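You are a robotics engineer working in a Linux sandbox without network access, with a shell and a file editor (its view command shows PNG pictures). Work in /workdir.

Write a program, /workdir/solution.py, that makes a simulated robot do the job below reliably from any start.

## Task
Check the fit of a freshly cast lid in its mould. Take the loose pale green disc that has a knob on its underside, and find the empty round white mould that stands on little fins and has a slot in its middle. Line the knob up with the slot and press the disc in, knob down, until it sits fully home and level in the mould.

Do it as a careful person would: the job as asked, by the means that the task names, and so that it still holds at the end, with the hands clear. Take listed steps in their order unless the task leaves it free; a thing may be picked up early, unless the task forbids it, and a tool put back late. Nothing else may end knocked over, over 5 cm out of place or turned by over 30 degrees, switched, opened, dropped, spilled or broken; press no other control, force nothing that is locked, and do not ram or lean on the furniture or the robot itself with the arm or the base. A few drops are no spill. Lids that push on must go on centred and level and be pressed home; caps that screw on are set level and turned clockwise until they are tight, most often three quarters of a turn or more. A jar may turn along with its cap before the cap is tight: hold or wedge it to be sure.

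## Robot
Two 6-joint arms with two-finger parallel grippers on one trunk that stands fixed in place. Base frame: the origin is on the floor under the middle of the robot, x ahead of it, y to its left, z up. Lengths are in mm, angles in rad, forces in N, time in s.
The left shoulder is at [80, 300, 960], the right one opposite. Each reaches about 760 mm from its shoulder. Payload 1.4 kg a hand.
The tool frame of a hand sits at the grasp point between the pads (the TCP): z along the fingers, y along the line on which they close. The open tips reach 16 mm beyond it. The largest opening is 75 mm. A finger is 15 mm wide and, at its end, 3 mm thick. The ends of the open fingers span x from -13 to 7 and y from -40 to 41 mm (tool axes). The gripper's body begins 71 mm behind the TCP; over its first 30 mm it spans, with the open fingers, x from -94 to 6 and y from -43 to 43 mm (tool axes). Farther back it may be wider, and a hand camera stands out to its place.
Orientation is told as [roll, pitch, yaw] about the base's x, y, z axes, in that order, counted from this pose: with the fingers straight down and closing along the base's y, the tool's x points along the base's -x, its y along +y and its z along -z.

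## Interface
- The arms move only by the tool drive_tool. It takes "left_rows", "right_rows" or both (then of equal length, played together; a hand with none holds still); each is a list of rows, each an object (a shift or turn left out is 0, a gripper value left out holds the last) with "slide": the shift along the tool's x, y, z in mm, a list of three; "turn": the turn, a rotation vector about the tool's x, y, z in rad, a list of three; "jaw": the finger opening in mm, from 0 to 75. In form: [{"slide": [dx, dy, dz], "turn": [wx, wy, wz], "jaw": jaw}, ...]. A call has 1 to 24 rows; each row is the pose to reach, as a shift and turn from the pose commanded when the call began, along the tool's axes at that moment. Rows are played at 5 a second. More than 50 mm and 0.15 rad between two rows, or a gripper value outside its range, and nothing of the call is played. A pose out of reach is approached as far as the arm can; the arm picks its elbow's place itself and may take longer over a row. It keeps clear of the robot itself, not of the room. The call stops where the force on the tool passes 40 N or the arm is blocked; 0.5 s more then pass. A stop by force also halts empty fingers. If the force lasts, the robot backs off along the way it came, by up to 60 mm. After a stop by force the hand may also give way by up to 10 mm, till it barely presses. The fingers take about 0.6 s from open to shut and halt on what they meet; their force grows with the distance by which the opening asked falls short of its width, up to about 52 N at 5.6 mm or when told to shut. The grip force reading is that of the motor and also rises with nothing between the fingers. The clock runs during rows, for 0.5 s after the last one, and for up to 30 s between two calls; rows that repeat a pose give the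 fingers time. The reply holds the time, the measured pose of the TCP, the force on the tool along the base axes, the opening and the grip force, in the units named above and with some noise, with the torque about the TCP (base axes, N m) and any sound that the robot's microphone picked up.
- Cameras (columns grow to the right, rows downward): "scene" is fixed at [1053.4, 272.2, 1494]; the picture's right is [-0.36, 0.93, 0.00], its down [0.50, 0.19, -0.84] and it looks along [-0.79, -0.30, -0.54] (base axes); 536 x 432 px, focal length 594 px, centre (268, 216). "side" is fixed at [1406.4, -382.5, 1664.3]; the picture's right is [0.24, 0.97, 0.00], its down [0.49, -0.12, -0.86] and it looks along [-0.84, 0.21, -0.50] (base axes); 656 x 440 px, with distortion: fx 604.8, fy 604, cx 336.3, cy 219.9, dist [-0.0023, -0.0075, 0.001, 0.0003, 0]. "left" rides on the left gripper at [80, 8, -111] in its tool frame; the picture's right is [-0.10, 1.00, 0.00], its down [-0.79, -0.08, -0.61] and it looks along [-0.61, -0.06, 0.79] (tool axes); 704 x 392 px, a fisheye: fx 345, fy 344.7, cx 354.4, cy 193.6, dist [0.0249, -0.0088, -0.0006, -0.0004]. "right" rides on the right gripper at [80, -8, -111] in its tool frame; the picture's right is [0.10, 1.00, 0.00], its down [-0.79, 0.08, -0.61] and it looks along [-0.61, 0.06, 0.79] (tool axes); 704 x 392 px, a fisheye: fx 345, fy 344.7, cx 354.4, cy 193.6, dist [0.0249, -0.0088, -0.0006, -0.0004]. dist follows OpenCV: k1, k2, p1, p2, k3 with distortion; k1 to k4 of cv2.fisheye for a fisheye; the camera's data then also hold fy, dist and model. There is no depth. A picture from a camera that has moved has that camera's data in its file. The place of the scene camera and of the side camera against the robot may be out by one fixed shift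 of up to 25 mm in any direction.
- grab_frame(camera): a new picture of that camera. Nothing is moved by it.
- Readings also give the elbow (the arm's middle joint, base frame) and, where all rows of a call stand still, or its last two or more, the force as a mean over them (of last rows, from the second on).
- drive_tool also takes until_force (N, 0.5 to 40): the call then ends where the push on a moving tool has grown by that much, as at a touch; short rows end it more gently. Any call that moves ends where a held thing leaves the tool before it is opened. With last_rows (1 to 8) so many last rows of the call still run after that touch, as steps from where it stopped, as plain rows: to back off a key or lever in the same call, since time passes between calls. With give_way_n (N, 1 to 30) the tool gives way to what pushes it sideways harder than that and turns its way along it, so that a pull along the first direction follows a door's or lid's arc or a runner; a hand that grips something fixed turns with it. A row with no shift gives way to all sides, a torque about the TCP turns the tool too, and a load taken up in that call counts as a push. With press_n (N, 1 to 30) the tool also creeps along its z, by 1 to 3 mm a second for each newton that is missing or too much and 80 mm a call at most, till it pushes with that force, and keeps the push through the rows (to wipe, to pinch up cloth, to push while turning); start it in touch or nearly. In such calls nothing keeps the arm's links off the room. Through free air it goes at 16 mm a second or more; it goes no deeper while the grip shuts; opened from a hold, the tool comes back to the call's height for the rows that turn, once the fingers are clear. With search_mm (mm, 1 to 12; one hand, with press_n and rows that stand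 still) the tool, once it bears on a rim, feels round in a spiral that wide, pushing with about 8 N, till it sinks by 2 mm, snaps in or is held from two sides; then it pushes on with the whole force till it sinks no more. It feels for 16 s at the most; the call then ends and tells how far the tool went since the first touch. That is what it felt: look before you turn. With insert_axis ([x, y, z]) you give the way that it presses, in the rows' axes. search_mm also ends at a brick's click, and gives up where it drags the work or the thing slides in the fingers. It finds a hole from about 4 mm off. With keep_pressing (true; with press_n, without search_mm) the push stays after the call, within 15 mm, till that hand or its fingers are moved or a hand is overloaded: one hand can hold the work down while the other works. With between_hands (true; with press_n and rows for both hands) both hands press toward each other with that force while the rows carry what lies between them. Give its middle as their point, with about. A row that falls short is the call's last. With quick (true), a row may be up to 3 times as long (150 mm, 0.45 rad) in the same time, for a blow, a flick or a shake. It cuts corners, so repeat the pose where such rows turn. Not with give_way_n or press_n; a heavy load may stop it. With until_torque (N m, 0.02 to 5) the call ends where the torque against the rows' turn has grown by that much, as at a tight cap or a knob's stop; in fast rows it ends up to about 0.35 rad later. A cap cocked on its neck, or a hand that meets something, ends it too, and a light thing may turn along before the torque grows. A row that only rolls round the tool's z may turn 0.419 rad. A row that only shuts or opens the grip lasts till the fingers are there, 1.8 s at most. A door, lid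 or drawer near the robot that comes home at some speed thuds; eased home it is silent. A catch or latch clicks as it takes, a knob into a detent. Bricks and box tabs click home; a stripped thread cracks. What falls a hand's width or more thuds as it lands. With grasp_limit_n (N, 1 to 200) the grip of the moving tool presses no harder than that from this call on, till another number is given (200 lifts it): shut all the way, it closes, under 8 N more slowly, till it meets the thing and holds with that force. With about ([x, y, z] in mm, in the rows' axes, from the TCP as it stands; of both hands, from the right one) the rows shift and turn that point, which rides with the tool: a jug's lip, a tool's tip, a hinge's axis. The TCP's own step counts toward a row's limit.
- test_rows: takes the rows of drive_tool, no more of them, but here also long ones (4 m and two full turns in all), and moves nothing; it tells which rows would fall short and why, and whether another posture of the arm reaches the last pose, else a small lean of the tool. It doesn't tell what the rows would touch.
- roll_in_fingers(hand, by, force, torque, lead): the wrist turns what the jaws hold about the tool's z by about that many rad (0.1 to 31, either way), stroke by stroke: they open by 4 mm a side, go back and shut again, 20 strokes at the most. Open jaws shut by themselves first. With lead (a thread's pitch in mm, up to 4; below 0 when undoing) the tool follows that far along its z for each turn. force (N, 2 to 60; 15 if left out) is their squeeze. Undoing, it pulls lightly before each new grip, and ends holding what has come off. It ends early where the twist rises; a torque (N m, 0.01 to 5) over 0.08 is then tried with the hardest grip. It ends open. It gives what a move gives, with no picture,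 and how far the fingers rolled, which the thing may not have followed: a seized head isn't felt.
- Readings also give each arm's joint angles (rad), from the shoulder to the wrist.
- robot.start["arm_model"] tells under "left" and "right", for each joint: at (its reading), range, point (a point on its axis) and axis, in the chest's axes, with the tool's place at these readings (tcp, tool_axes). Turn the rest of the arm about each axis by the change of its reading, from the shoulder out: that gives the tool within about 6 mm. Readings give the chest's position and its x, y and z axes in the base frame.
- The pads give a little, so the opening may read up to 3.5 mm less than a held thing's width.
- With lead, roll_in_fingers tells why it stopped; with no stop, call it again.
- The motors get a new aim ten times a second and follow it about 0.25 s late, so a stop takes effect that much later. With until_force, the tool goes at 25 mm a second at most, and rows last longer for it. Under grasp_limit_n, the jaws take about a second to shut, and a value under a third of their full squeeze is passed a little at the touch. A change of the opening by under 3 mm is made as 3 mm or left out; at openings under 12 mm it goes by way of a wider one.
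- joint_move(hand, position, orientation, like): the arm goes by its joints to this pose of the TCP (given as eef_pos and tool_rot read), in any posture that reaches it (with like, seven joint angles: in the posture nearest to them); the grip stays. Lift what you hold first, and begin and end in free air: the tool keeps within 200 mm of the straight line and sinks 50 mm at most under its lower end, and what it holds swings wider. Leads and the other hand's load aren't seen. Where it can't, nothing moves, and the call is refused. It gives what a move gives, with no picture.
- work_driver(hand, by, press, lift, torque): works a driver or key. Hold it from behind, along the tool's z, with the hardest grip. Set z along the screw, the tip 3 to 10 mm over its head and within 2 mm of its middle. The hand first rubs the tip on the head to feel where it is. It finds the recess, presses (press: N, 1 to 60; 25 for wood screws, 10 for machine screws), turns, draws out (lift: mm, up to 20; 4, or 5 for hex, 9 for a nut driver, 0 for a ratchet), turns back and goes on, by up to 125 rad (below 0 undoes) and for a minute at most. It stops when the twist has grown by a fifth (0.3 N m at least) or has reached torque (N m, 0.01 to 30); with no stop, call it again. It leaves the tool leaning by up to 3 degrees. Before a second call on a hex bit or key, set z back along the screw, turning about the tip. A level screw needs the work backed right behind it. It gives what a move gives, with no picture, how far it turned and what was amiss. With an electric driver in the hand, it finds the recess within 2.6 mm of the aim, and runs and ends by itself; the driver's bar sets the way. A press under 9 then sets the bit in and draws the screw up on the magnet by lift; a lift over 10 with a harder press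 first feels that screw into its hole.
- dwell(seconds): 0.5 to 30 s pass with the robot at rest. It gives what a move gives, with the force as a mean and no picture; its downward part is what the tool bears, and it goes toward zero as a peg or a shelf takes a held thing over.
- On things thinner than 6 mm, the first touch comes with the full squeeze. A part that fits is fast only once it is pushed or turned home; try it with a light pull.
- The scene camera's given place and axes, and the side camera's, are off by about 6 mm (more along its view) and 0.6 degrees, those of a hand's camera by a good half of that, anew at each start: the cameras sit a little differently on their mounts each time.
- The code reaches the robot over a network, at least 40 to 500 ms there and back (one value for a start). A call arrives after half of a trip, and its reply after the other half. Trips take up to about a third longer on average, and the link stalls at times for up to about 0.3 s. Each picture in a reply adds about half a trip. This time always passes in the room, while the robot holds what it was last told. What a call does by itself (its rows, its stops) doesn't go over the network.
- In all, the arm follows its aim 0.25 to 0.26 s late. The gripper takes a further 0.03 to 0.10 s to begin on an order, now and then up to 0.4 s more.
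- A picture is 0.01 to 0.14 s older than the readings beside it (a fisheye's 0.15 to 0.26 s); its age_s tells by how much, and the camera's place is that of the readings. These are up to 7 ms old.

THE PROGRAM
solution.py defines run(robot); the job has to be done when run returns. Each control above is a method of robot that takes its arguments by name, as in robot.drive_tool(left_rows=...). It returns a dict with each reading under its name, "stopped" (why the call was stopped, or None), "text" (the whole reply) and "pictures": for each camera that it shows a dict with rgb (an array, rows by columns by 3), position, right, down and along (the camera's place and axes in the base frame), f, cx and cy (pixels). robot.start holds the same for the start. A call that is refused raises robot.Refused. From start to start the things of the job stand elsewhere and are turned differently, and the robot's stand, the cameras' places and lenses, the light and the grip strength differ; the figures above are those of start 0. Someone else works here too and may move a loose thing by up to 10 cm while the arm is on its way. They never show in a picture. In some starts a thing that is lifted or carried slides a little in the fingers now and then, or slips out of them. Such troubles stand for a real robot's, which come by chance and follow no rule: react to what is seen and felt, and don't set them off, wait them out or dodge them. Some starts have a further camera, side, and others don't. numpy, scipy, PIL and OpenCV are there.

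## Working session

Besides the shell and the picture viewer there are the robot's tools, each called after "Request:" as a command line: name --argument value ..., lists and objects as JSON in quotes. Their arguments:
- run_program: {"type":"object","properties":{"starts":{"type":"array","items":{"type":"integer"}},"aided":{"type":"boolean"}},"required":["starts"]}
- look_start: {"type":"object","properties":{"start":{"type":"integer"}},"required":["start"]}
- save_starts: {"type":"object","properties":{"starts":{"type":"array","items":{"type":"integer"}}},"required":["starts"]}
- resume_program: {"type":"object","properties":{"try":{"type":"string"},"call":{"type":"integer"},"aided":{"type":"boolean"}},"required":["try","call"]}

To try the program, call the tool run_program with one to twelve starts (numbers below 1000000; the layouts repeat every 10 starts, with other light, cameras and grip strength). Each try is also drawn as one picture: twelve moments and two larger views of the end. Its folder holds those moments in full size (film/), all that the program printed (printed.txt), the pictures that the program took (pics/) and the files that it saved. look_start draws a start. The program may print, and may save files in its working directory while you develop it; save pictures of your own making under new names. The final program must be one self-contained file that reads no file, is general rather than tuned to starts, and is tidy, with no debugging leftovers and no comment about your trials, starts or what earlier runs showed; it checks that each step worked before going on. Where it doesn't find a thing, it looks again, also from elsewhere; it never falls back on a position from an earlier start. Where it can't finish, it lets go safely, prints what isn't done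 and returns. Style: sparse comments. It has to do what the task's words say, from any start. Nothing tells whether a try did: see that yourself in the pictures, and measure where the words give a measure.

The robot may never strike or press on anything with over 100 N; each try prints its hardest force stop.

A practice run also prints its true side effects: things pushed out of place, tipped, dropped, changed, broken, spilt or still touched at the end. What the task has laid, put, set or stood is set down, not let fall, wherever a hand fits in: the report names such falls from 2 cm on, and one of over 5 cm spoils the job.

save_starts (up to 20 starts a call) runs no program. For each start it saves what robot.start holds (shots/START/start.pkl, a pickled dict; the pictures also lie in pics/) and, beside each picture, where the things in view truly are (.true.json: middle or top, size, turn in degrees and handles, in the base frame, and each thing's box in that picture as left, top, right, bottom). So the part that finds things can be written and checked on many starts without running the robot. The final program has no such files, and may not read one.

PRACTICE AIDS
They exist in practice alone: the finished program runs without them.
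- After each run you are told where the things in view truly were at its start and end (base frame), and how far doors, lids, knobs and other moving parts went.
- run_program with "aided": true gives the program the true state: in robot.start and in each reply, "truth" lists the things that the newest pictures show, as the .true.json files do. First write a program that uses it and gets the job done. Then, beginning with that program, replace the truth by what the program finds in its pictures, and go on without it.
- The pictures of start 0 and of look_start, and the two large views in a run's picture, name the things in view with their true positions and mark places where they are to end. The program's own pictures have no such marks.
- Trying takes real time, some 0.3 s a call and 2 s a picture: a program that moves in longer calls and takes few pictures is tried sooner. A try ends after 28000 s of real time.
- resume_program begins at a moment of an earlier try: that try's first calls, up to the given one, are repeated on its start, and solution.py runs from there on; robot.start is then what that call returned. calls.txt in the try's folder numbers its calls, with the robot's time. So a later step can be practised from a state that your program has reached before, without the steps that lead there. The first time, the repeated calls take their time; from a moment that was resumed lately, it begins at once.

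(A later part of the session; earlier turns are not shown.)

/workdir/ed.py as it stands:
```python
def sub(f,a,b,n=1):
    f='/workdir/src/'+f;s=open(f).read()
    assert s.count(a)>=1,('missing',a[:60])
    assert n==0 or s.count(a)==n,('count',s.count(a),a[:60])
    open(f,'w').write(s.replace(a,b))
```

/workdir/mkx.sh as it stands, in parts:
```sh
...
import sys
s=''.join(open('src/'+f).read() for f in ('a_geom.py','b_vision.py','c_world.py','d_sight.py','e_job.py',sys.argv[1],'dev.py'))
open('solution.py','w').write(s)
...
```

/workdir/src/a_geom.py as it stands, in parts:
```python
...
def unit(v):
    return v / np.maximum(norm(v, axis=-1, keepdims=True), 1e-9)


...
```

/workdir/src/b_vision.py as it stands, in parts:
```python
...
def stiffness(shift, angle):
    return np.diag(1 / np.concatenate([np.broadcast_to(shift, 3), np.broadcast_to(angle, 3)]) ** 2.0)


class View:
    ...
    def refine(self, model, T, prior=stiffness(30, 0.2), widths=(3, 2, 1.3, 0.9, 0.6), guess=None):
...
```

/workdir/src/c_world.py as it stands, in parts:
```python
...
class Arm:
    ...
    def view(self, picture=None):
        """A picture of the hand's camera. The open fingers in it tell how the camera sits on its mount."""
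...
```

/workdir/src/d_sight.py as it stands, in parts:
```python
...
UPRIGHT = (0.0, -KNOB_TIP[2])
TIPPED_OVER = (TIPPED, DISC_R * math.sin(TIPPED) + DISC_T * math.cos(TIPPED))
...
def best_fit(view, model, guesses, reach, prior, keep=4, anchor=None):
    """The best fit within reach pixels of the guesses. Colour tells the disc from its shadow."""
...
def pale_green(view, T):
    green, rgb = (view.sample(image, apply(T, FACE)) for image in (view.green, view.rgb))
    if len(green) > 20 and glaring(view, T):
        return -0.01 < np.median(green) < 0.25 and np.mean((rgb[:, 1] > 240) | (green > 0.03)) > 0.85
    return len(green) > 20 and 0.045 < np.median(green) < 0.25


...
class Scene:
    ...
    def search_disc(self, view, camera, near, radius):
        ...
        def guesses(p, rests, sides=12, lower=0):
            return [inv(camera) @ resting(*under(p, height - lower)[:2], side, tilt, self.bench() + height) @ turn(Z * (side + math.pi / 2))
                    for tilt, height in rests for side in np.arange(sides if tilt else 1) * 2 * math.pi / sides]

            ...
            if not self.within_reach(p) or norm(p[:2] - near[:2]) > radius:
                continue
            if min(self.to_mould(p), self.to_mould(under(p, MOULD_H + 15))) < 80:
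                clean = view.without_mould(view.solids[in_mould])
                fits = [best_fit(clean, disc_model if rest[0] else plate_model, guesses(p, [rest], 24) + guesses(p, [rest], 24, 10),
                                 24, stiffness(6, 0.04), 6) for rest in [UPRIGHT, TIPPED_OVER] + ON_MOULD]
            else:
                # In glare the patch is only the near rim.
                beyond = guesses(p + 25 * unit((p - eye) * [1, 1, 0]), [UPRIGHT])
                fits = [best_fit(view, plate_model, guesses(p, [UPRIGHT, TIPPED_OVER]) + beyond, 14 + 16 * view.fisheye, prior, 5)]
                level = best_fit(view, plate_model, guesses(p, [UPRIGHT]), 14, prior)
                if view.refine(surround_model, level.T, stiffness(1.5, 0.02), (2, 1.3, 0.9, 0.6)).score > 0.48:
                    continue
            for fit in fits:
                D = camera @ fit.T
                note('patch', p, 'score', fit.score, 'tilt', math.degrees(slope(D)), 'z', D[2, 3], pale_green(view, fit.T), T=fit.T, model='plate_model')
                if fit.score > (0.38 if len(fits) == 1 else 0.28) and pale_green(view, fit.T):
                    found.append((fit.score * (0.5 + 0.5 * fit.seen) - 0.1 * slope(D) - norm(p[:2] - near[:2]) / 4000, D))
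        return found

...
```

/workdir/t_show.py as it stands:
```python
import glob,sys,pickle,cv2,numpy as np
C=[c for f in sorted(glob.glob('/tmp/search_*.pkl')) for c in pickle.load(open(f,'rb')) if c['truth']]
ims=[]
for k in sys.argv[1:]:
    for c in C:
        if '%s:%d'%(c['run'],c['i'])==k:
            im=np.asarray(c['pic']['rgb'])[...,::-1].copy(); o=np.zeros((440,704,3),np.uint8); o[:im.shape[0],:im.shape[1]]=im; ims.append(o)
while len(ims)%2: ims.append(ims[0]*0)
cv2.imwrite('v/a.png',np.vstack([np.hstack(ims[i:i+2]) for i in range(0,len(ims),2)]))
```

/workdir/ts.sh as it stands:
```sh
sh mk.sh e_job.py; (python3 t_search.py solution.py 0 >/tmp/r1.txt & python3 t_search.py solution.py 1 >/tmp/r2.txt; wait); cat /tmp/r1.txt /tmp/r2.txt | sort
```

```bash
cd /workdir; python3 t_show.py 013_start13:15 014_start10:12 019_start74:38 019_start74:42 019_start75:12 020_start87:14; python3 t_search.py solution.py 0 013_start13:15 019_start74:38 019_start74:42 019_start75:12 020_start87:14 | tail -70; python3 t_seat2.py 2>&1 | tail -8
```

```text
     patch [ 814.74 -566.47  927.42] score 0.42 tilt 35.11 z 921.65 False
     patch [ 778.53 -459.57  927.42] score 0.31 tilt 0.7 z 920.97 True
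     patch [842.95 -68.57 927.42] score 0.32 tilt 35.3 z 911.7 False
     patch [ 413.18 -285.87  927.42] score 0.21 tilt 32.86 z 919.88 False
     patch [ 561.86 -112.68  927.42] score 0.37 tilt 0.63 z 914.45 True
     patch [755.06 195.4  927.42] score 0.19 tilt 1.04 z 940.71 False
     patch [411.64 302.64 927.42] score 0.27 tilt 34.51 z 920.55 True
     patch [396.5  330.31 927.42] score 0.24 tilt 34.87 z 920.49 True
013_start13:15 scene [ 561. -104.  913.] 0 None
     patch [ 521.62 -100.76  924.01] score 0.28 tilt 29.58 z 932.69 True
     patch [ 718.12 -514.18  924.01] score 0.45 tilt 34.44 z 891.2 True
     patch [ 846.13 -454.35  924.01] score 0.29 tilt 38.16 z 945.8 True
     patch [858.24 139.3  924.01] score 0.6 tilt 29.86 z 916.46 True
019_start74:38 right [544. -61. 913.] 0 (0.47, array([865., 145., 916.]), 30)
     patch [500.39 -85.66 924.04] score 0.29 tilt 37.04 z 932.83 True
     patch [661.47 -30.02 924.04] score 0.37 tilt 31.13 z 937.78 True
019_start74:42 right [544. -61. 913.] 0 None
     patch [ 684.34 -423.56  928.66] score 0.3 tilt 0.37 z 932.42 True
     patch [ 557.75 -278.63  928.66] score 0.48 tilt 33.67 z 919.96 True
     patch [666.09 250.01 928.66] score 0.15 tilt 1.14 z 946.45 False
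     patch [866.8  440.79 928.66] score 0.66 tilt 0.68 z 941.04 True
     patch [728.99 574.55 928.66] score 0.05 tilt 0.57 z 940.28 False
019_start75:12 side [ 559. -280.  913.] 0 (0.4, array([902., 431., 941.]), 1)
     patch [ 723.34 -586.77  925.68] score 0.37 tilt 34.42 z 925.74 True
     patch [ 690.29 -432.8   925.68] score 0.39 tilt 0.43 z 920.36 True
     patch [344.79 -34.11 925.68] score 0.19 tilt 1.0 z 910.74 False
     patch [675.04 238.08 925.68] score 0.21 tilt 1.75 z 944.34 False
     patch [682.51 476.96 925.68] score 0.52 tilt 33.24 z 919.67 True
     patch [352.43 317.82 925.68] score 0.06 tilt 0.44 z 923.63 False
020_start87:14 side [ 604. -153.  913.] 0 (0.35, array([676., 473., 920.]), 33)
0 5 [1. 1. 1.] wrong 5 [0.31 0.44 0.47] 1.285739788
014_start20 73 924.0 4 1 (array([0. , 0.3, 3.3]), 3.6)
015_start24 91 924.0 4 2 (array([-0.1, -0.2,  2.6]), 4.0)
018_start69 109 922.0 0 1 (array([-0.1, -0.3,  1.2]), 3.6)
018_start69 111 922.0 0 1 (array([-0.2,  0.8,  0.9]), 2.2)
as expected 134
```

View /workdir/v/a.png

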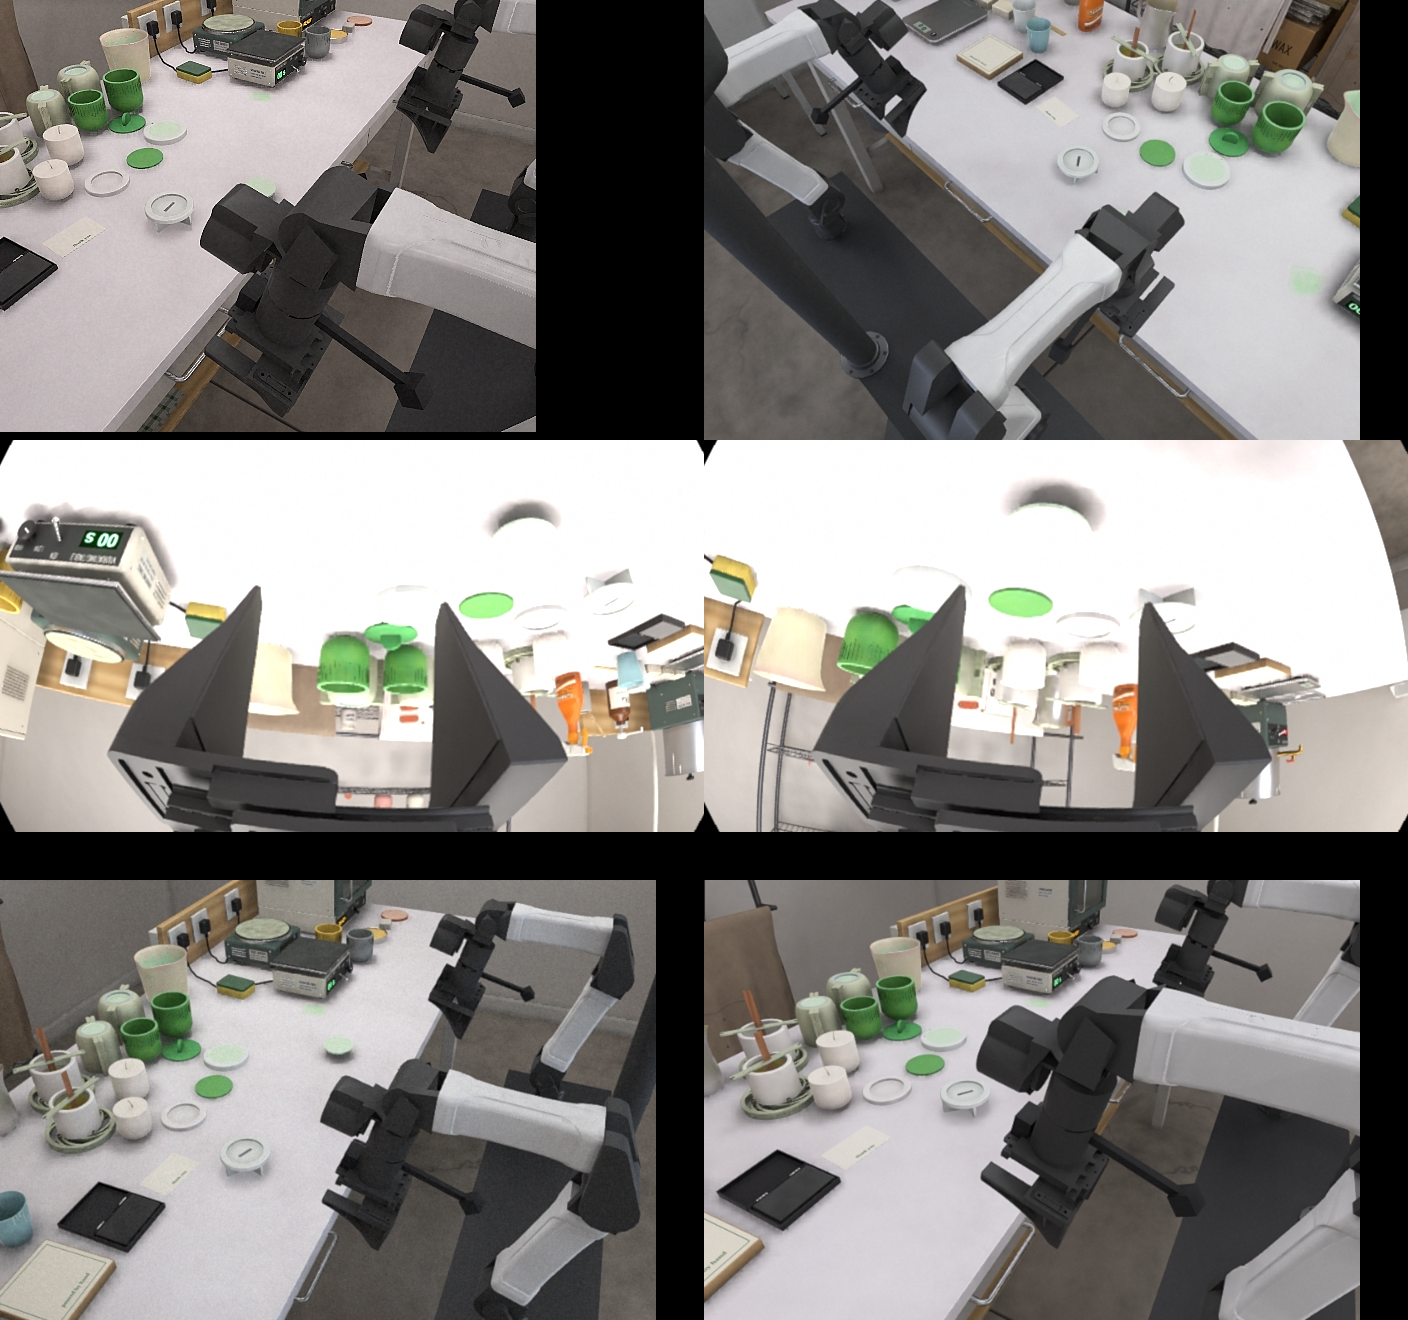

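```bash
cd /workdir; python3 - <<'E'
from ed import sub
sub('d_sight.py','''                beyond = guesses(p + 25 * unit((p - eye) * [1, 1, 0]), [UPRIGHT])
                fits = [best_fit(view, plate_model, guesses(p, [UPRIGHT, TIPPED_OVER]) + beyond, 14 + 16 * view.fisheye, prior, 5)]
                level = best_fit(view, plate_model, guesses(p, [UPRIGHT]), 14, prior)
                if view.refine(surround_model, level.T, stiffness(1.5, 0.02), (2, 1.3, 0.9, 0.6)).score > 0.48:
                    continue
''','''                upright = [T for far in (0, 15, 30) for T in guesses(p + far * unit((p - eye) * [1, 1, 0]), [UPRIGHT])]
                level, tipped = (best_fit(view, plate_model, tries, 14 + 16 * view.fisheye, prior)
                                 for tries in (upright, guesses(p, [TIPPED_OVER])))
                if view.refine(surround_model, level.T, stiffness(1.5, 0.02), (2, 1.3, 0.9, 0.6)).score > 0.48:
                    continue
                fits = [max(level, tipped, key=lambda fit: fit.score * fit.seen * pale_green(view, fit.T))]
''')
sub('d_sight.py','< 830','< 775')
sub('../t_search.py','<830','<775')
E
sh ts.sh
```

```text
013_start13:15 scene [ 561. -104.  913.] 0 None
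014_start10:12 side [ 475. -160.  913.] 0 None
014_start20:14 side [ 475. -160.  913.] 0 (0.19, array([ 655., -591.,  920.]), 35)
018_start68:11 scene [ 481. -140.  913.] 0 (0.3, array([ 772., -166.,  917.]), 34)
019_start79:15 scene [ 553. -107.  913.] 0 (0.3, array([ 566., -163.,  925.]), 35)
020_start87:14 side [ 604. -153.  913.] 0 (0.35, array([676., 473., 920.]), 33)
106 109 [0.36 0.51 0.68] wrong 23 [0.28 0.34 0.39] 0.7667899727798165
106 109 [0.36 0.55 0.7 ] wrong 29 [0.25 0.36 0.39] 0.7941619553853211
```

Request:
run_program --starts '[100,101,102,103,104,105,106,107,108,109,74,115]' --aided true

```text
start 100: the program ran to its end; ended at 135 s after 64 calls; force stops 0; side effects: none; picture: runs/021_start100/film.png
truly, at the start (base frame, mm): knobbed disc casting middle [475.0, -160.0, 913.0], turned 179.0 degrees; mould knob small top [546.0, 5.0, 930.0], turned 124.0 degrees; ink pad middle [649.0, 305.0, 907.0], turned -90.0 degrees; mould drawer middle [553.0, 190.0, 775.0], slid to 0.0 (shut 0.0, open 360.0); thank-you card middle [655.0, 175.0, 900.0], turned -96.0 degrees; small finned lid mould middle [546.0, 5.0, 917.0], turned 124.0 degrees; finishing drawer middle [553.0, -390.0, 775.0], slid to 0.0 (shut 0.0, open 360.0); gift box lid middle [675.0, 460.0, 910.0], turned -87.0 degrees; ink pad lid middle [722.0, 305.0, 903.0], turned to 180.0 degrees (shut 0.0, open 180.0)
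truly, at the end (base frame, mm): knobbed disc casting middle [546.0, 5.0, 922.0], turned 125.0 degrees; mould knob small top [546.0, 5.0, 930.0], turned 124.0 degrees; mould drawer middle [553.0, 190.0, 775.0], slid to 0.0 (shut 0.0, open 360.0); finishing drawer middle [553.0, -390.0, 775.0], slid to 0.0 (shut 0.0, open 360.0); ink pad middle [649.0, 305.0, 907.0], turned -90.0 degrees; small finned lid mould middle [546.0, 5.0, 917.0], turned 124.0 degrees; thank-you card middle [655.0, 175.0, 900.0], turned -96.0 degrees
truly, parts that move: mould drawer slides from 0 (shut) to 360 (open) mm: 0 at the start, 0 to 0 on the way, 0 at the end; finishing drawer slides from 0 (shut) to 360 (open) mm: 0 at the start, 0 to 0 on the way, 0 at the end; ink pad lid turns from 0 (shut) to 180 (open) degrees: 180 at the start, 180 to 180 on the way, 180 at the end; fourth pin of the small stand slides from -10 (shut) to 15 (open) mm: 0 at the start, 0 to 0 on the way, 0 at the end; large candle wick turns from -85 (shut) to 68 (open) degrees: 0 at the start, 0 to 0 on the way, 0 at the end; first pin of the small stand slides from -10 (shut) to 15 (open) mm: 0 at the start, 0 to 0 on the way, 0 at the end
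The disc sits home and level in the mould.

start 101: the program ran to its end; ended at 262 s after 112 calls; force stops 0; side effects: none; picture: runs/021_start101/film.png
truly, at the start (base frame, mm): knobbed disc casting middle [636.0, -148.0, 913.0], turned -138.0 degrees; mould knob small top [552.0, 138.0, 930.0], turned 171.0 degrees; small finned lid mould middle [552.0, 138.0, 917.0], turned 171.0 degrees; mould drawer middle [553.0, 290.0, 775.0], slid to 0.0 (shut 0.0, open 360.0); thank-you card middle [655.0, 275.0, 900.0], turned -96.0 degrees; ink pad middle [649.0, 405.0, 907.0], turned -90.0 degrees; vibrator switch middle [625.0, -570.0, 929.0], turned to -0.0 degrees (shut 0.0, open 50.0); vibration dial middle [627.0, -622.0, 934.0], turned to 0.0 degrees (shut 0.0, open 120.0); finishing drawer middle [553.0, -290.0, 775.0], slid to 0.0 (shut 0.0, open 360.0); ink pad lid middle [722.0, 405.0, 903.0], turned to 180.0 degrees (shut 0.0, open 180.0)
truly, at the end (base frame, mm): knobbed disc casting middle [551.0, 138.0, 922.0], turned 171.0 degrees; mould knob small top [552.0, 138.0, 930.0], turned 171.0 degrees; small finned lid mould middle [552.0, 138.0, 917.0], turned 171.0 degrees; mould drawer middle [553.0, 290.0, 775.0], slid to 0.0 (shut 0.0, open 360.0); finishing drawer middle [553.0, -290.0, 775.0], slid to 0.0 (shut 0.0, open 360.0); thank-you card middle [655.0, 275.0, 900.0], turned -96.0 degrees; ink pad middle [649.0, 405.0, 907.0], turned -90.0 degrees
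truly, parts that move: mould drawer slides from 0 (shut) to 360 (open) mm: 0 at the start, 0 to 0 on the way, 0 at the end; vibrator switch turns from 0 (shut) to 50 (open) degrees: -0 at the start, -0 to -0 on the way, -0 at the end; vibration dial turns from 0 (shut) to 120 (open) degrees: 0 at the start, 0 to 0 on the way, 0 at the end; finishing drawer slides from 0 (shut) to 360 (open) mm: 0 at the start, 0 to 0 on the way, 0 at the end; ink pad lid turns from 0 (shut) to 180 (open) degrees: 180 at the start, 180 to 180 on the way, 180 at the end; first pin of the small stand slides from -10 (shut) to 15 (open) mm: 0 at the start, 0 to 0 on the way, 0 at the end; vibrating plate slides from -2 (shut) to 5 (open) mm: 0 at the start, 0 to 0 on the way, 0 at the end
The disc sits home and level in the mould.

start 102: the program ran to its end; ended at 266 s after 107 calls; force stops 0; side effects: none; picture: runs/021_start102/film.png
truly, at the start (base frame, mm): knobbed disc casting middle [587.0, -129.0, 913.0], turned -143.0 degrees; mould knob small top [583.0, 43.0, 930.0], turned -64.0 degrees; vibrator switch middle [625.0, -570.0, 929.0], turned to -0.0 degrees (shut 0.0, open 50.0); ink pad middle [649.0, 405.0, 907.0], turned -90.0 degrees; mould drawer middle [553.0, 290.0, 775.0], slid to 0.0 (shut 0.0, open 360.0)
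truly, at the end (base frame, mm): knobbed disc casting middle [583.0, 43.0, 922.0], turned -64.0 degrees; mould knob small top [583.0, 43.0, 930.0], turned -64.0 degrees; mould drawer middle [553.0, 290.0, 775.0], slid to 0.0 (shut 0.0, open 360.0); finishing drawer middle [553.0, -290.0, 775.0], slid to 0.0 (shut 0.0, open 360.0); thank-you card middle [655.0, 275.0, 900.0], turned -96.0 degrees; ink pad middle [649.0, 405.0, 907.0], turned -90.0 degrees; small finned lid mould middle [583.0, 43.0, 917.0], turned -64.0 degrees
truly, parts that move: vibrator switch turns from 0 (shut) to 50 (open) degrees: -0 at the start, -0 to -0 on the way, -0 at the end; mould drawer slides from 0 (shut) to 360 (open) mm: 0 at the start, 0 to 0 on the way, 0 at the end; finishing drawer slides from 0 (shut) to 360 (open) mm: 0 at the start, 0 to 0 on the way, 0 at the end; ink pad lid turns from 0 (shut) to 180 (open) degrees: 180 at the start, 180 to 180 on the way, 180 at the end; vibrating plate slides from -2 (shut) to 5 (open) mm: 0 at the start, 0 to 0 on the way, 0 at the end; small candle wick turns from -85 (shut) to 68 (open) degrees: 0 at the start, 0 to 0 on the way, 0 at the end; first pin of the small stand slides from -10 (shut) to 15 (open) mm: 0 at the start, 0 to 0 on the way, 0 at the end; large candle wick turns from -85 (shut) to 68 (open) degrees: 0 at the start, 0 to 0 on the way, 0 at the end
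Setback: the disc has moved
The disc sits home and level in the mould.

start 103: the program ran to its end; ended at 334 s after 152 calls; force stops 0; side effects: none; picture: runs/021_start103/film.png
truly, at the start (base frame, mm): knobbed disc casting middle [561.0, -104.0, 913.0], turned -34.0 degrees; mould knob small top [677.0, 41.0, 930.0], turned -175.0 degrees; finishing drawer middle [703.0, -390.0, 775.0], slid to 0.0 (shut 0.0, open 360.0); mould drawer middle [703.0, 190.0, 775.0], slid to 0.0 (shut 0.0, open 360.0); small finned lid mould middle [677.0, 41.0, 917.0], turned -175.0 degrees; ink pad middle [799.0, 305.0, 907.0], turned -90.0 degrees; thank-you card middle [805.0, 175.0, 900.0], turned -96.0 degrees
truly, at the end (base frame, mm): knobbed disc casting middle [672.0, 44.0, 922.0], turned 1.0 degrees; mould knob small top [672.0, 44.0, 930.0], turned -176.0 degrees
truly, parts that move: finishing drawer slides from 0 (shut) to 360 (open) mm: 0 at the start, 0 to 0 on the way, 0 at the end; mould drawer slides from 0 (shut) to 360 (open) mm: 0 at the start, 0 to 0 on the way, 0 at the end; ink pad lid turns from 0 (shut) to 180 (open) degrees: 180 at the start, 180 to 180 on the way, 180 at the end; fourth pin of the small stand slides from -10 (shut) to 15 (open) mm: 0 at the start, 0 to 0 on the way, 0 at the end; small candle wick turns from -85 (shut) to 68 (open) degrees: 0 at the start, 0 to 0 on the way, 0 at the end
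The disc sits home and level in the mould.

start 104: the program ran to its end; ended at 259 s after 112 calls; force stops 0; side effects: none; picture: runs/021_start104/film.png
truly, at the start (base frame, mm): knobbed disc casting middle [544.0, -61.0, 913.0], turned -62.0 degrees; mould knob small top [593.0, 141.0, 930.0], turned -90.0 degrees; small finned lid mould middle [593.0, 141.0, 917.0], turned -90.0 degrees; mould drawer middle [553.0, 290.0, 775.0], slid to 0.0 (shut 0.0, open 360.0); thank-you card middle [655.0, 275.0, 900.0], turned -96.0 degrees; ink pad middle [649.0, 405.0, 907.0], turned -90.0 degrees; vibrator switch middle [625.0, -570.0, 929.0], turned to -0.0 degrees (shut 0.0, open 50.0); vibration dial middle [627.0, -622.0, 934.0], turned to 0.0 degrees (shut 0.0, open 120.0); finishing drawer middle [553.0, -290.0, 775.0], slid to 0.0 (shut 0.0, open 360.0); ink pad lid middle [722.0, 405.0, 903.0], turned to 180.0 degrees (shut 0.0, open 180.0)
truly, at the end (base frame, mm): knobbed disc casting middle [592.0, 142.0, 922.0], turned -90.0 degrees; mould knob small top [593.0, 141.0, 930.0], turned -90.0 degrees; finishing drawer middle [553.0, -290.0, 775.0], slid to 0.0 (shut 0.0, open 360.0); small finned lid mould middle [593.0, 141.0, 917.0], turned -90.0 degrees; mould drawer middle [553.0, 290.0, 775.0], slid to 0.0 (shut 0.0, open 360.0); thank-you card middle [655.0, 275.0, 900.0], turned -96.0 degrees; ink pad middle [649.0, 405.0, 907.0], turned -90.0 degrees; vibrator switch middle [625.0, -570.0, 929.0], turned to -0.0 degrees (shut 0.0, open 50.0)
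truly, parts that move: mould drawer slides from 0 (shut) to 360 (open) mm: 0 at the start, 0 to 0 on the way, 0 at the end; vibrator switch turns from 0 (shut) to 50 (open) degrees: -0 at the start, -0 to -0 on the way, -0 at the end; vibration dial turns from 0 (shut) to 120 (open) degrees: 0 at the start, 0 to 0 on the way, 0 at the end; finishing drawer slides from 0 (shut) to 360 (open) mm: 0 at the start, 0 to 0 on the way, 0 at the end; ink pad lid turns from 0 (shut) to 180 (open) degrees: 180 at the start, 180 to 180 on the way, 180 at the end; fourth pin of the small stand slides from -10 (shut) to 15 (open) mm: 0 at the start, 0 to 0 on the way, 0 at the end; large candle wick turns from -85 (shut) to 68 (open) degrees: 0 at the start, 0 to 0 on the way, 0 at the end; vibrating plate slides from -2 (shut) to 5 (open) mm: 0 at the start, 0 to 0 on the way, 0 at the end
The disc sits home and level in the mould.

start 105: the program ran to its end; ended at 232 s after 98 calls; force stops 0; side effects: none; picture: runs/021_start105/film.png
truly, at the start (base frame, mm): knobbed disc casting middle [559.0, -280.0, 913.0], turned 172.0 degrees; mould knob small top [582.0, 148.0, 930.0], turned -22.0 degrees; small finned lid mould middle [582.0, 148.0, 917.0], turned -22.0 degrees; finishing drawer middle [603.0, -340.0, 775.0], slid to 0.0 (shut 0.0, open 360.0); mould drawer middle [603.0, 240.0, 775.0], slid to 0.0 (shut 0.0, open 360.0); ink pad middle [699.0, 355.0, 907.0], turned -90.0 degrees; thank-you card middle [705.0, 225.0, 900.0], turned -96.0 degrees
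truly, at the end (base frame, mm): knobbed disc casting middle [582.0, 148.0, 922.0], turned -22.0 degrees; mould knob small top [582.0, 148.0, 930.0], turned -22.0 degrees; small finned lid mould middle [582.0, 148.0, 917.0], turned -22.0 degrees; finishing drawer middle [603.0, -340.0, 775.0], slid to 0.0 (shut 0.0, open 360.0); mould drawer middle [603.0, 240.0, 775.0], slid to 0.0 (shut 0.0, open 360.0)
truly, parts that move: finishing drawer slides from 0 (shut) to 360 (open) mm: 0 at the start, 0 to 0 on the way, 0 at the end; mould drawer slides from 0 (shut) to 360 (open) mm: 0 at the start, 0 to 0 on the way, 0 at the end; ink pad lid turns from 0 (shut) to 180 (open) degrees: 180 at the start, 180 to 180 on the way, 180 at the end; vibrator switch turns from 0 (shut) to 50 (open) degrees: -0 at the start, -0 to -0 on the way, -0 at the end; vibrating plate slides from -2 (shut) to 5 (open) mm: 0 at the start, 0 to 0 on the way, 0 at the end; vibration dial turns from 0 (shut) to 120 (open) degrees: 0 at the start, 0 to 0 on the way, 0 at the end; large candle wick turns from -85 (shut) to 68 (open) degrees: 0 at the start, 0 to 0 on the way, 0 at the end; small stand spiral plate turns from -25 (shut) to 40 (open) degrees: 0 at the start, 0 to 0 on the way, 0 at the end
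The disc sits home and level in the mould.

start 106: the program ran to its end; ended at 170 s after 73 calls; force stops 0; side effects: none; picture: runs/021_start106/film.png
truly, at the start (base frame, mm): knobbed disc casting middle [498.0, -103.0, 913.0], turned -79.0 degrees; mould knob small top [598.0, 243.0, 930.0], turned -132.0 degrees; small finned lid mould middle [598.0, 243.0, 917.0], turned -132.0 degrees; mould drawer middle [603.0, 390.0, 775.0], slid to 0.0 (shut 0.0, open 360.0); finishing drawer middle [603.0, -190.0, 775.0], slid to 0.0 (shut 0.0, open 360.0); thank-you card middle [705.0, 375.0, 900.0], turned -96.0 degrees; vibrator switch middle [675.0, -470.0, 929.0], turned to -0.0 degrees (shut 0.0, open 50.0); vibration dial middle [677.0, -522.0, 934.0], turned to 0.0 degrees (shut 0.0, open 120.0); ink pad middle [699.0, 505.0, 907.0], turned -90.0 degrees
truly, at the end (base frame, mm): knobbed disc casting middle [598.0, 243.0, 922.0], turned -132.0 degrees; mould knob small top [598.0, 243.0, 930.0], turned -132.0 degrees; small finned lid mould middle [598.0, 243.0, 917.0], turned -132.0 degrees; finishing drawer middle [603.0, -190.0, 775.0], slid to 0.0 (shut 0.0, open 360.0); mould drawer middle [603.0, 390.0, 775.0], slid to 0.0 (shut 0.0, open 360.0); vibrator switch middle [675.0, -470.0, 929.0], turned to -0.0 degrees (shut 0.0, open 50.0)
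truly, parts that move: mould drawer slides from 0 (shut) to 360 (open) mm: 0 at the start, 0 to 0 on the way, 0 at the end; finishing drawer slides from 0 (shut) to 360 (open) mm: 0 at the start, 0 to 0 on the way, 0 at the end; vibrator switch turns from 0 (shut) to 50 (open) degrees: -0 at the start, -0 to -0 on the way, -0 at the end; vibration dial turns from 0 (shut) to 120 (open) degrees: 0 at the start, 0 to 0 on the way, 0 at the end; ink pad lid turns from 0 (shut) to 180 (open) degrees: 180 at the start, 180 to 180 on the way, 180 at the end; vibrating plate slides from -2 (shut) to 5 (open) mm: 0 at the start, 0 to 0 on the way, 0 at the end; small candle wick turns from -85 (shut) to 68 (open) degrees: 0 at the start, 0 to 0 on the way, 0 at the end; fourth pin of the small stand slides from -10 (shut) to 15 (open) mm: 0 at the start, 0 to 0 on the way, 0 at the end
The disc sits home and level in the mould.

start 107: the program ran to its end; ended at 174 s after 68 calls; force stops 0; side effects: none; picture: runs/021_start107/film.png
truly, at the start (base frame, mm): knobbed disc casting middle [604.0, -153.0, 913.0], turned -155.0 degrees; mould knob small top [604.0, 35.0, 930.0], turned 145.0 degrees; finishing drawer middle [603.0, -340.0, 775.0], slid to 0.0 (shut 0.0, open 360.0); mould drawer middle [603.0, 240.0, 775.0], slid to 0.0 (shut 0.0, open 360.0); ink pad middle [699.0, 355.0, 907.0], turned -90.0 degrees; small finned lid mould middle [604.0, 35.0, 917.0], turned 145.0 degrees; thank-you card middle [705.0, 225.0, 900.0], turned -96.0 degrees
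truly, at the end (base frame, mm): knobbed disc casting middle [604.0, 35.0, 922.0], turned 147.0 degrees; mould knob small top [604.0, 35.0, 930.0], turned 146.0 degrees; finishing drawer middle [603.0, -340.0, 775.0], slid to 0.0 (shut 0.0, open 360.0); mould drawer middle [603.0, 240.0, 775.0], slid to 0.0 (shut 0.0, open 360.0); small finned lid mould middle [604.0, 35.0, 917.0], turned 146.0 degrees
truly, parts that move: finishing drawer slides from 0 (shut) to 360 (open) mm: 0 at the start, 0 to 0 on the way, 0 at the end; mould drawer slides from 0 (shut) to 360 (open) mm: 0 at the start, 0 to 0 on the way, 0 at the end; ink pad lid turns from 0 (shut) to 180 (open) degrees: 180 at the start, 180 to 180 on the way, 180 at the end; fourth pin of the small stand slides from -10 (shut) to 15 (open) mm: 0 at the start, 0 to 0 on the way, 0 at the end; vibrator switch turns from 0 (shut) to 50 (open) degrees: -0 at the start, -0 to -0 on the way, -0 at the end; vibrating plate slides from -2 (shut) to 5 (open) mm: 0 at the start, 0 to 0 on the way, 0 at the end; first pin of the small stand slides from -10 (shut) to 15 (open) mm: 0 at the start, 0 to 0 on the way, 0 at the end
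The disc sits home and level in the mould.

start 108: the program ran to its end; ended at 230 s after 93 calls; force stops 0; side effects: none; picture: runs/021_start108/film.png
truly, at the start (base frame, mm): knobbed disc casting middle [481.0, -140.0, 913.0], turned 106.0 degrees; mould knob small top [444.0, 51.0, 930.0], turned 73.0 degrees; small finned lid mould middle [444.0, 51.0, 917.0], turned 73.0 degrees; mould drawer middle [553.0, 240.0, 775.0], slid to 0.0 (shut 0.0, open 360.0); ink pad middle [649.0, 355.0, 907.0], turned -90.0 degrees; thank-you card middle [655.0, 225.0, 900.0], turned -96.0 degrees; ink pad lid middle [722.0, 355.0, 903.0], turned to 180.0 degrees (shut 0.0, open 180.0); finishing drawer middle [553.0, -340.0, 775.0], slid to 0.0 (shut 0.0, open 360.0); gift box lid middle [675.0, 510.0, 910.0], turned -87.0 degrees; vibrator switch middle [625.0, -620.0, 929.0], turned to -0.0 degrees (shut 0.0, open 50.0)
truly, at the end (base frame, mm): knobbed disc casting middle [444.0, 51.0, 922.0], turned 71.0 degrees; mould knob small top [444.0, 51.0, 930.0], turned 73.0 degrees; small finned lid mould middle [444.0, 51.0, 917.0], turned 73.0 degrees; mould drawer middle [553.0, 240.0, 775.0], slid to 0.0 (shut 0.0, open 360.0); finishing drawer middle [553.0, -340.0, 775.0], slid to 0.0 (shut 0.0, open 360.0); ink pad middle [649.0, 355.0, 907.0], turned -90.0 degrees; thank-you card middle [655.0, 225.0, 900.0], turned -96.0 degrees
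truly, parts that move: mould drawer slides from 0 (shut) to 360 (open) mm: 0 at the start, 0 to 0 on the way, 0 at the end; ink pad lid turns from 0 (shut) to 180 (open) degrees: 180 at the start, 180 to 180 on the way, 180 at the end; finishing drawer slides from 0 (shut) to 360 (open) mm: 0 at the start, 0 to 0 on the way, 0 at the end; vibrator switch turns from 0 (shut) to 50 (open) degrees: -0 at the start, -0 to -0 on the way, -0 at the end
The disc sits home and level in the mould.

start 109: the program ran to its end; ended at 408 s after 148 calls; force stops 0; side effects: none; picture: runs/021_start109/film.png
truly, at the start (base frame, mm): knobbed disc casting middle [553.0, -107.0, 913.0], turned 77.0 degrees; mould knob small top [728.0, 65.0, 930.0], turned 82.0 degrees; finishing drawer middle [703.0, -390.0, 775.0], slid to 0.0 (shut 0.0, open 360.0); mould drawer middle [703.0, 190.0, 775.0], slid to 0.0 (shut 0.0, open 360.0); ink pad middle [799.0, 305.0, 907.0], turned -90.0 degrees; small finned lid mould middle [728.0, 65.0, 917.0], turned 82.0 degrees; thank-you card middle [805.0, 175.0, 900.0], turned -96.0 degrees
truly, at the end (base frame, mm): knobbed disc casting middle [721.0, 70.0, 922.0], turned 86.0 degrees; mould knob small top [721.0, 70.0, 930.0], turned 85.0 degrees
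truly, parts that move: finishing drawer slides from 0 (shut) to 360 (open) mm: 0 at the start, 0 to 0 on the way, 0 at the end; mould drawer slides from 0 (shut) to 360 (open) mm: 0 at the start, 0 to 0 on the way, 0 at the end; small candle wick turns from -85 (shut) to 68 (open) degrees: 0 at the start, 0 to 0 on the way, 0 at the end; ink pad lid turns from 0 (shut) to 180 (open) degrees: 180 at the start, 180 to 180 on the way, 180 at the end; small stand spiral plate turns from -25 (shut) to 40 (open) degrees: 0 at the start, 0 to 0 on the way, 0 at the end
Setback: the disc has moved
The disc sits home and level in the mould.

start 74: the program ran to its end; ended at 585 s after 235 calls; force stops 0; side effects: none; picture: runs/021_start74/film.png
truly, at the start (base frame, mm): knobbed disc casting middle [544.0, -61.0, 913.0], turned -62.0 degrees; mould knob small top [593.0, 141.0, 930.0], turned -90.0 degrees; small finned lid mould middle [593.0, 141.0, 917.0], turned -90.0 degrees; mould drawer middle [553.0, 290.0, 775.0], slid to 0.0 (shut 0.0, open 360.0); thank-you card middle [655.0, 275.0, 900.0], turned -96.0 degrees; ink pad middle [649.0, 405.0, 907.0], turned -90.0 degrees; vibrator switch middle [625.0, -570.0, 929.0], turned to -0.0 degrees (shut 0.0, open 50.0); vibration dial middle [627.0, -622.0, 934.0], turned to 0.0 degrees (shut 0.0, open 120.0); finishing drawer middle [553.0, -290.0, 775.0], slid to 0.0 (shut 0.0, open 360.0); ink pad lid middle [722.0, 405.0, 903.0], turned to 180.0 degrees (shut 0.0, open 180.0)
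truly, at the end (base frame, mm): knobbed disc casting middle [592.0, 141.0, 922.0], turned -90.0 degrees; mould knob small top [593.0, 141.0, 930.0], turned -90.0 degrees; finishing drawer middle [553.0, -290.0, 775.0], slid to 0.0 (shut 0.0, open 360.0); small finned lid mould middle [593.0, 141.0, 917.0], turned -90.0 degrees; mould drawer middle [553.0, 290.0, 775.0], slid to 0.0 (shut 0.0, open 360.0); thank-you card middle [655.0, 275.0, 900.0], turned -96.0 degrees; ink pad middle [649.0, 405.0, 907.0], turned -90.0 degrees
truly, parts that move: mould drawer slides from 0 (shut) to 360 (open) mm: 0 at the start, 0 to 0 on the way, 0 at the end; vibrator switch turns from 0 (shut) to 50 (open) degrees: -0 at the start, -0 to -0 on the way, -0 at the end; vibration dial turns from 0 (shut) to 120 (open) degrees: 0 at the start, 0 to 0 on the way, 0 at the end; finishing drawer slides from 0 (shut) to 360 (open) mm: 0 at the start, 0 to 0 on the way, 0 at the end; ink pad lid turns from 0 (shut) to 180 (open) degrees: 180 at the start, 180 to 180 on the way, 180 at the end; small candle wick turns from -85 (shut) to 68 (open) degrees: 0 at the start, 0 to 0 on the way, 0 at the end; large candle wick turns from -85 (shut) to 68 (open) degrees: 0 at the start, 0 to 0 on the way, 0 at the end; first pin of the small stand slides from -10 (shut) to 15 (open) mm: 0 at the start, 0 to 0 on the way, 0 at the end
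Setback: the disc has moved
The disc sits home and level in the mould.

start 115: the program ran to its end; ended at 268 s after 119 calls; force stops 0; side effects: none; picture: runs/021_start115/film.png
truly, at the start (base frame, mm): knobbed disc casting middle [559.0, -280.0, 913.0], turned 172.0 degrees; mould knob small top [582.0, 148.0, 930.0], turned -22.0 degrees; finishing drawer middle [603.0, -340.0, 775.0], slid to 0.0 (shut 0.0, open 360.0); small finned lid mould middle [582.0, 148.0, 917.0], turned -22.0 degrees; mould drawer middle [603.0, 240.0, 775.0], slid to 0.0 (shut 0.0, open 360.0); ink pad middle [699.0, 355.0, 907.0], turned -90.0 degrees; thank-you card middle [705.0, 225.0, 900.0], turned -96.0 degrees
truly, at the end (base frame, mm): knobbed disc casting middle [581.0, 148.0, 922.0], turned -23.0 degrees; mould knob small top [581.0, 149.0, 930.0], turned -23.0 degrees; small finned lid mould middle [581.0, 149.0, 917.0], turned -23.0 degrees; finishing drawer middle [603.0, -340.0, 775.0], slid to 0.0 (shut 0.0, open 360.0); mould drawer middle [603.0, 240.0, 775.0], slid to 0.0 (shut 0.0, open 360.0)
truly, parts that move: finishing drawer slides from 0 (shut) to 360 (open) mm: 0 at the start, 0 to 0 on the way, 0 at the end; mould drawer slides from 0 (shut) to 360 (open) mm: 0 at the start, 0 to 0 on the way, 0 at the end; ink pad lid turns from 0 (shut) to 180 (open) degrees: 180 at the start, 180 to 180 on the way, 180 at the end; vibrator switch turns from 0 (shut) to 50 (open) degrees: -0 at the start, -0 to -0 on the way, -0 at the end; vibrating plate slides from -2 (shut) to 5 (open) mm: 0 at the start, 0 to 0 on the way, 0 at the end; vibration dial turns from 0 (shut) to 120 (open) degrees: 0 at the start, 0 to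 0 on the way, 0 at the end; small candle wick turns from -85 (shut) to 68 (open) degrees: 0 at the start, 0 to 0 on the way, 0 at the end; large candle wick turns from -85 (shut) to 68 (open) degrees: 0 at the start, 0 to 0 on the way, 0 at the end
The disc sits home and level in the mould.
```

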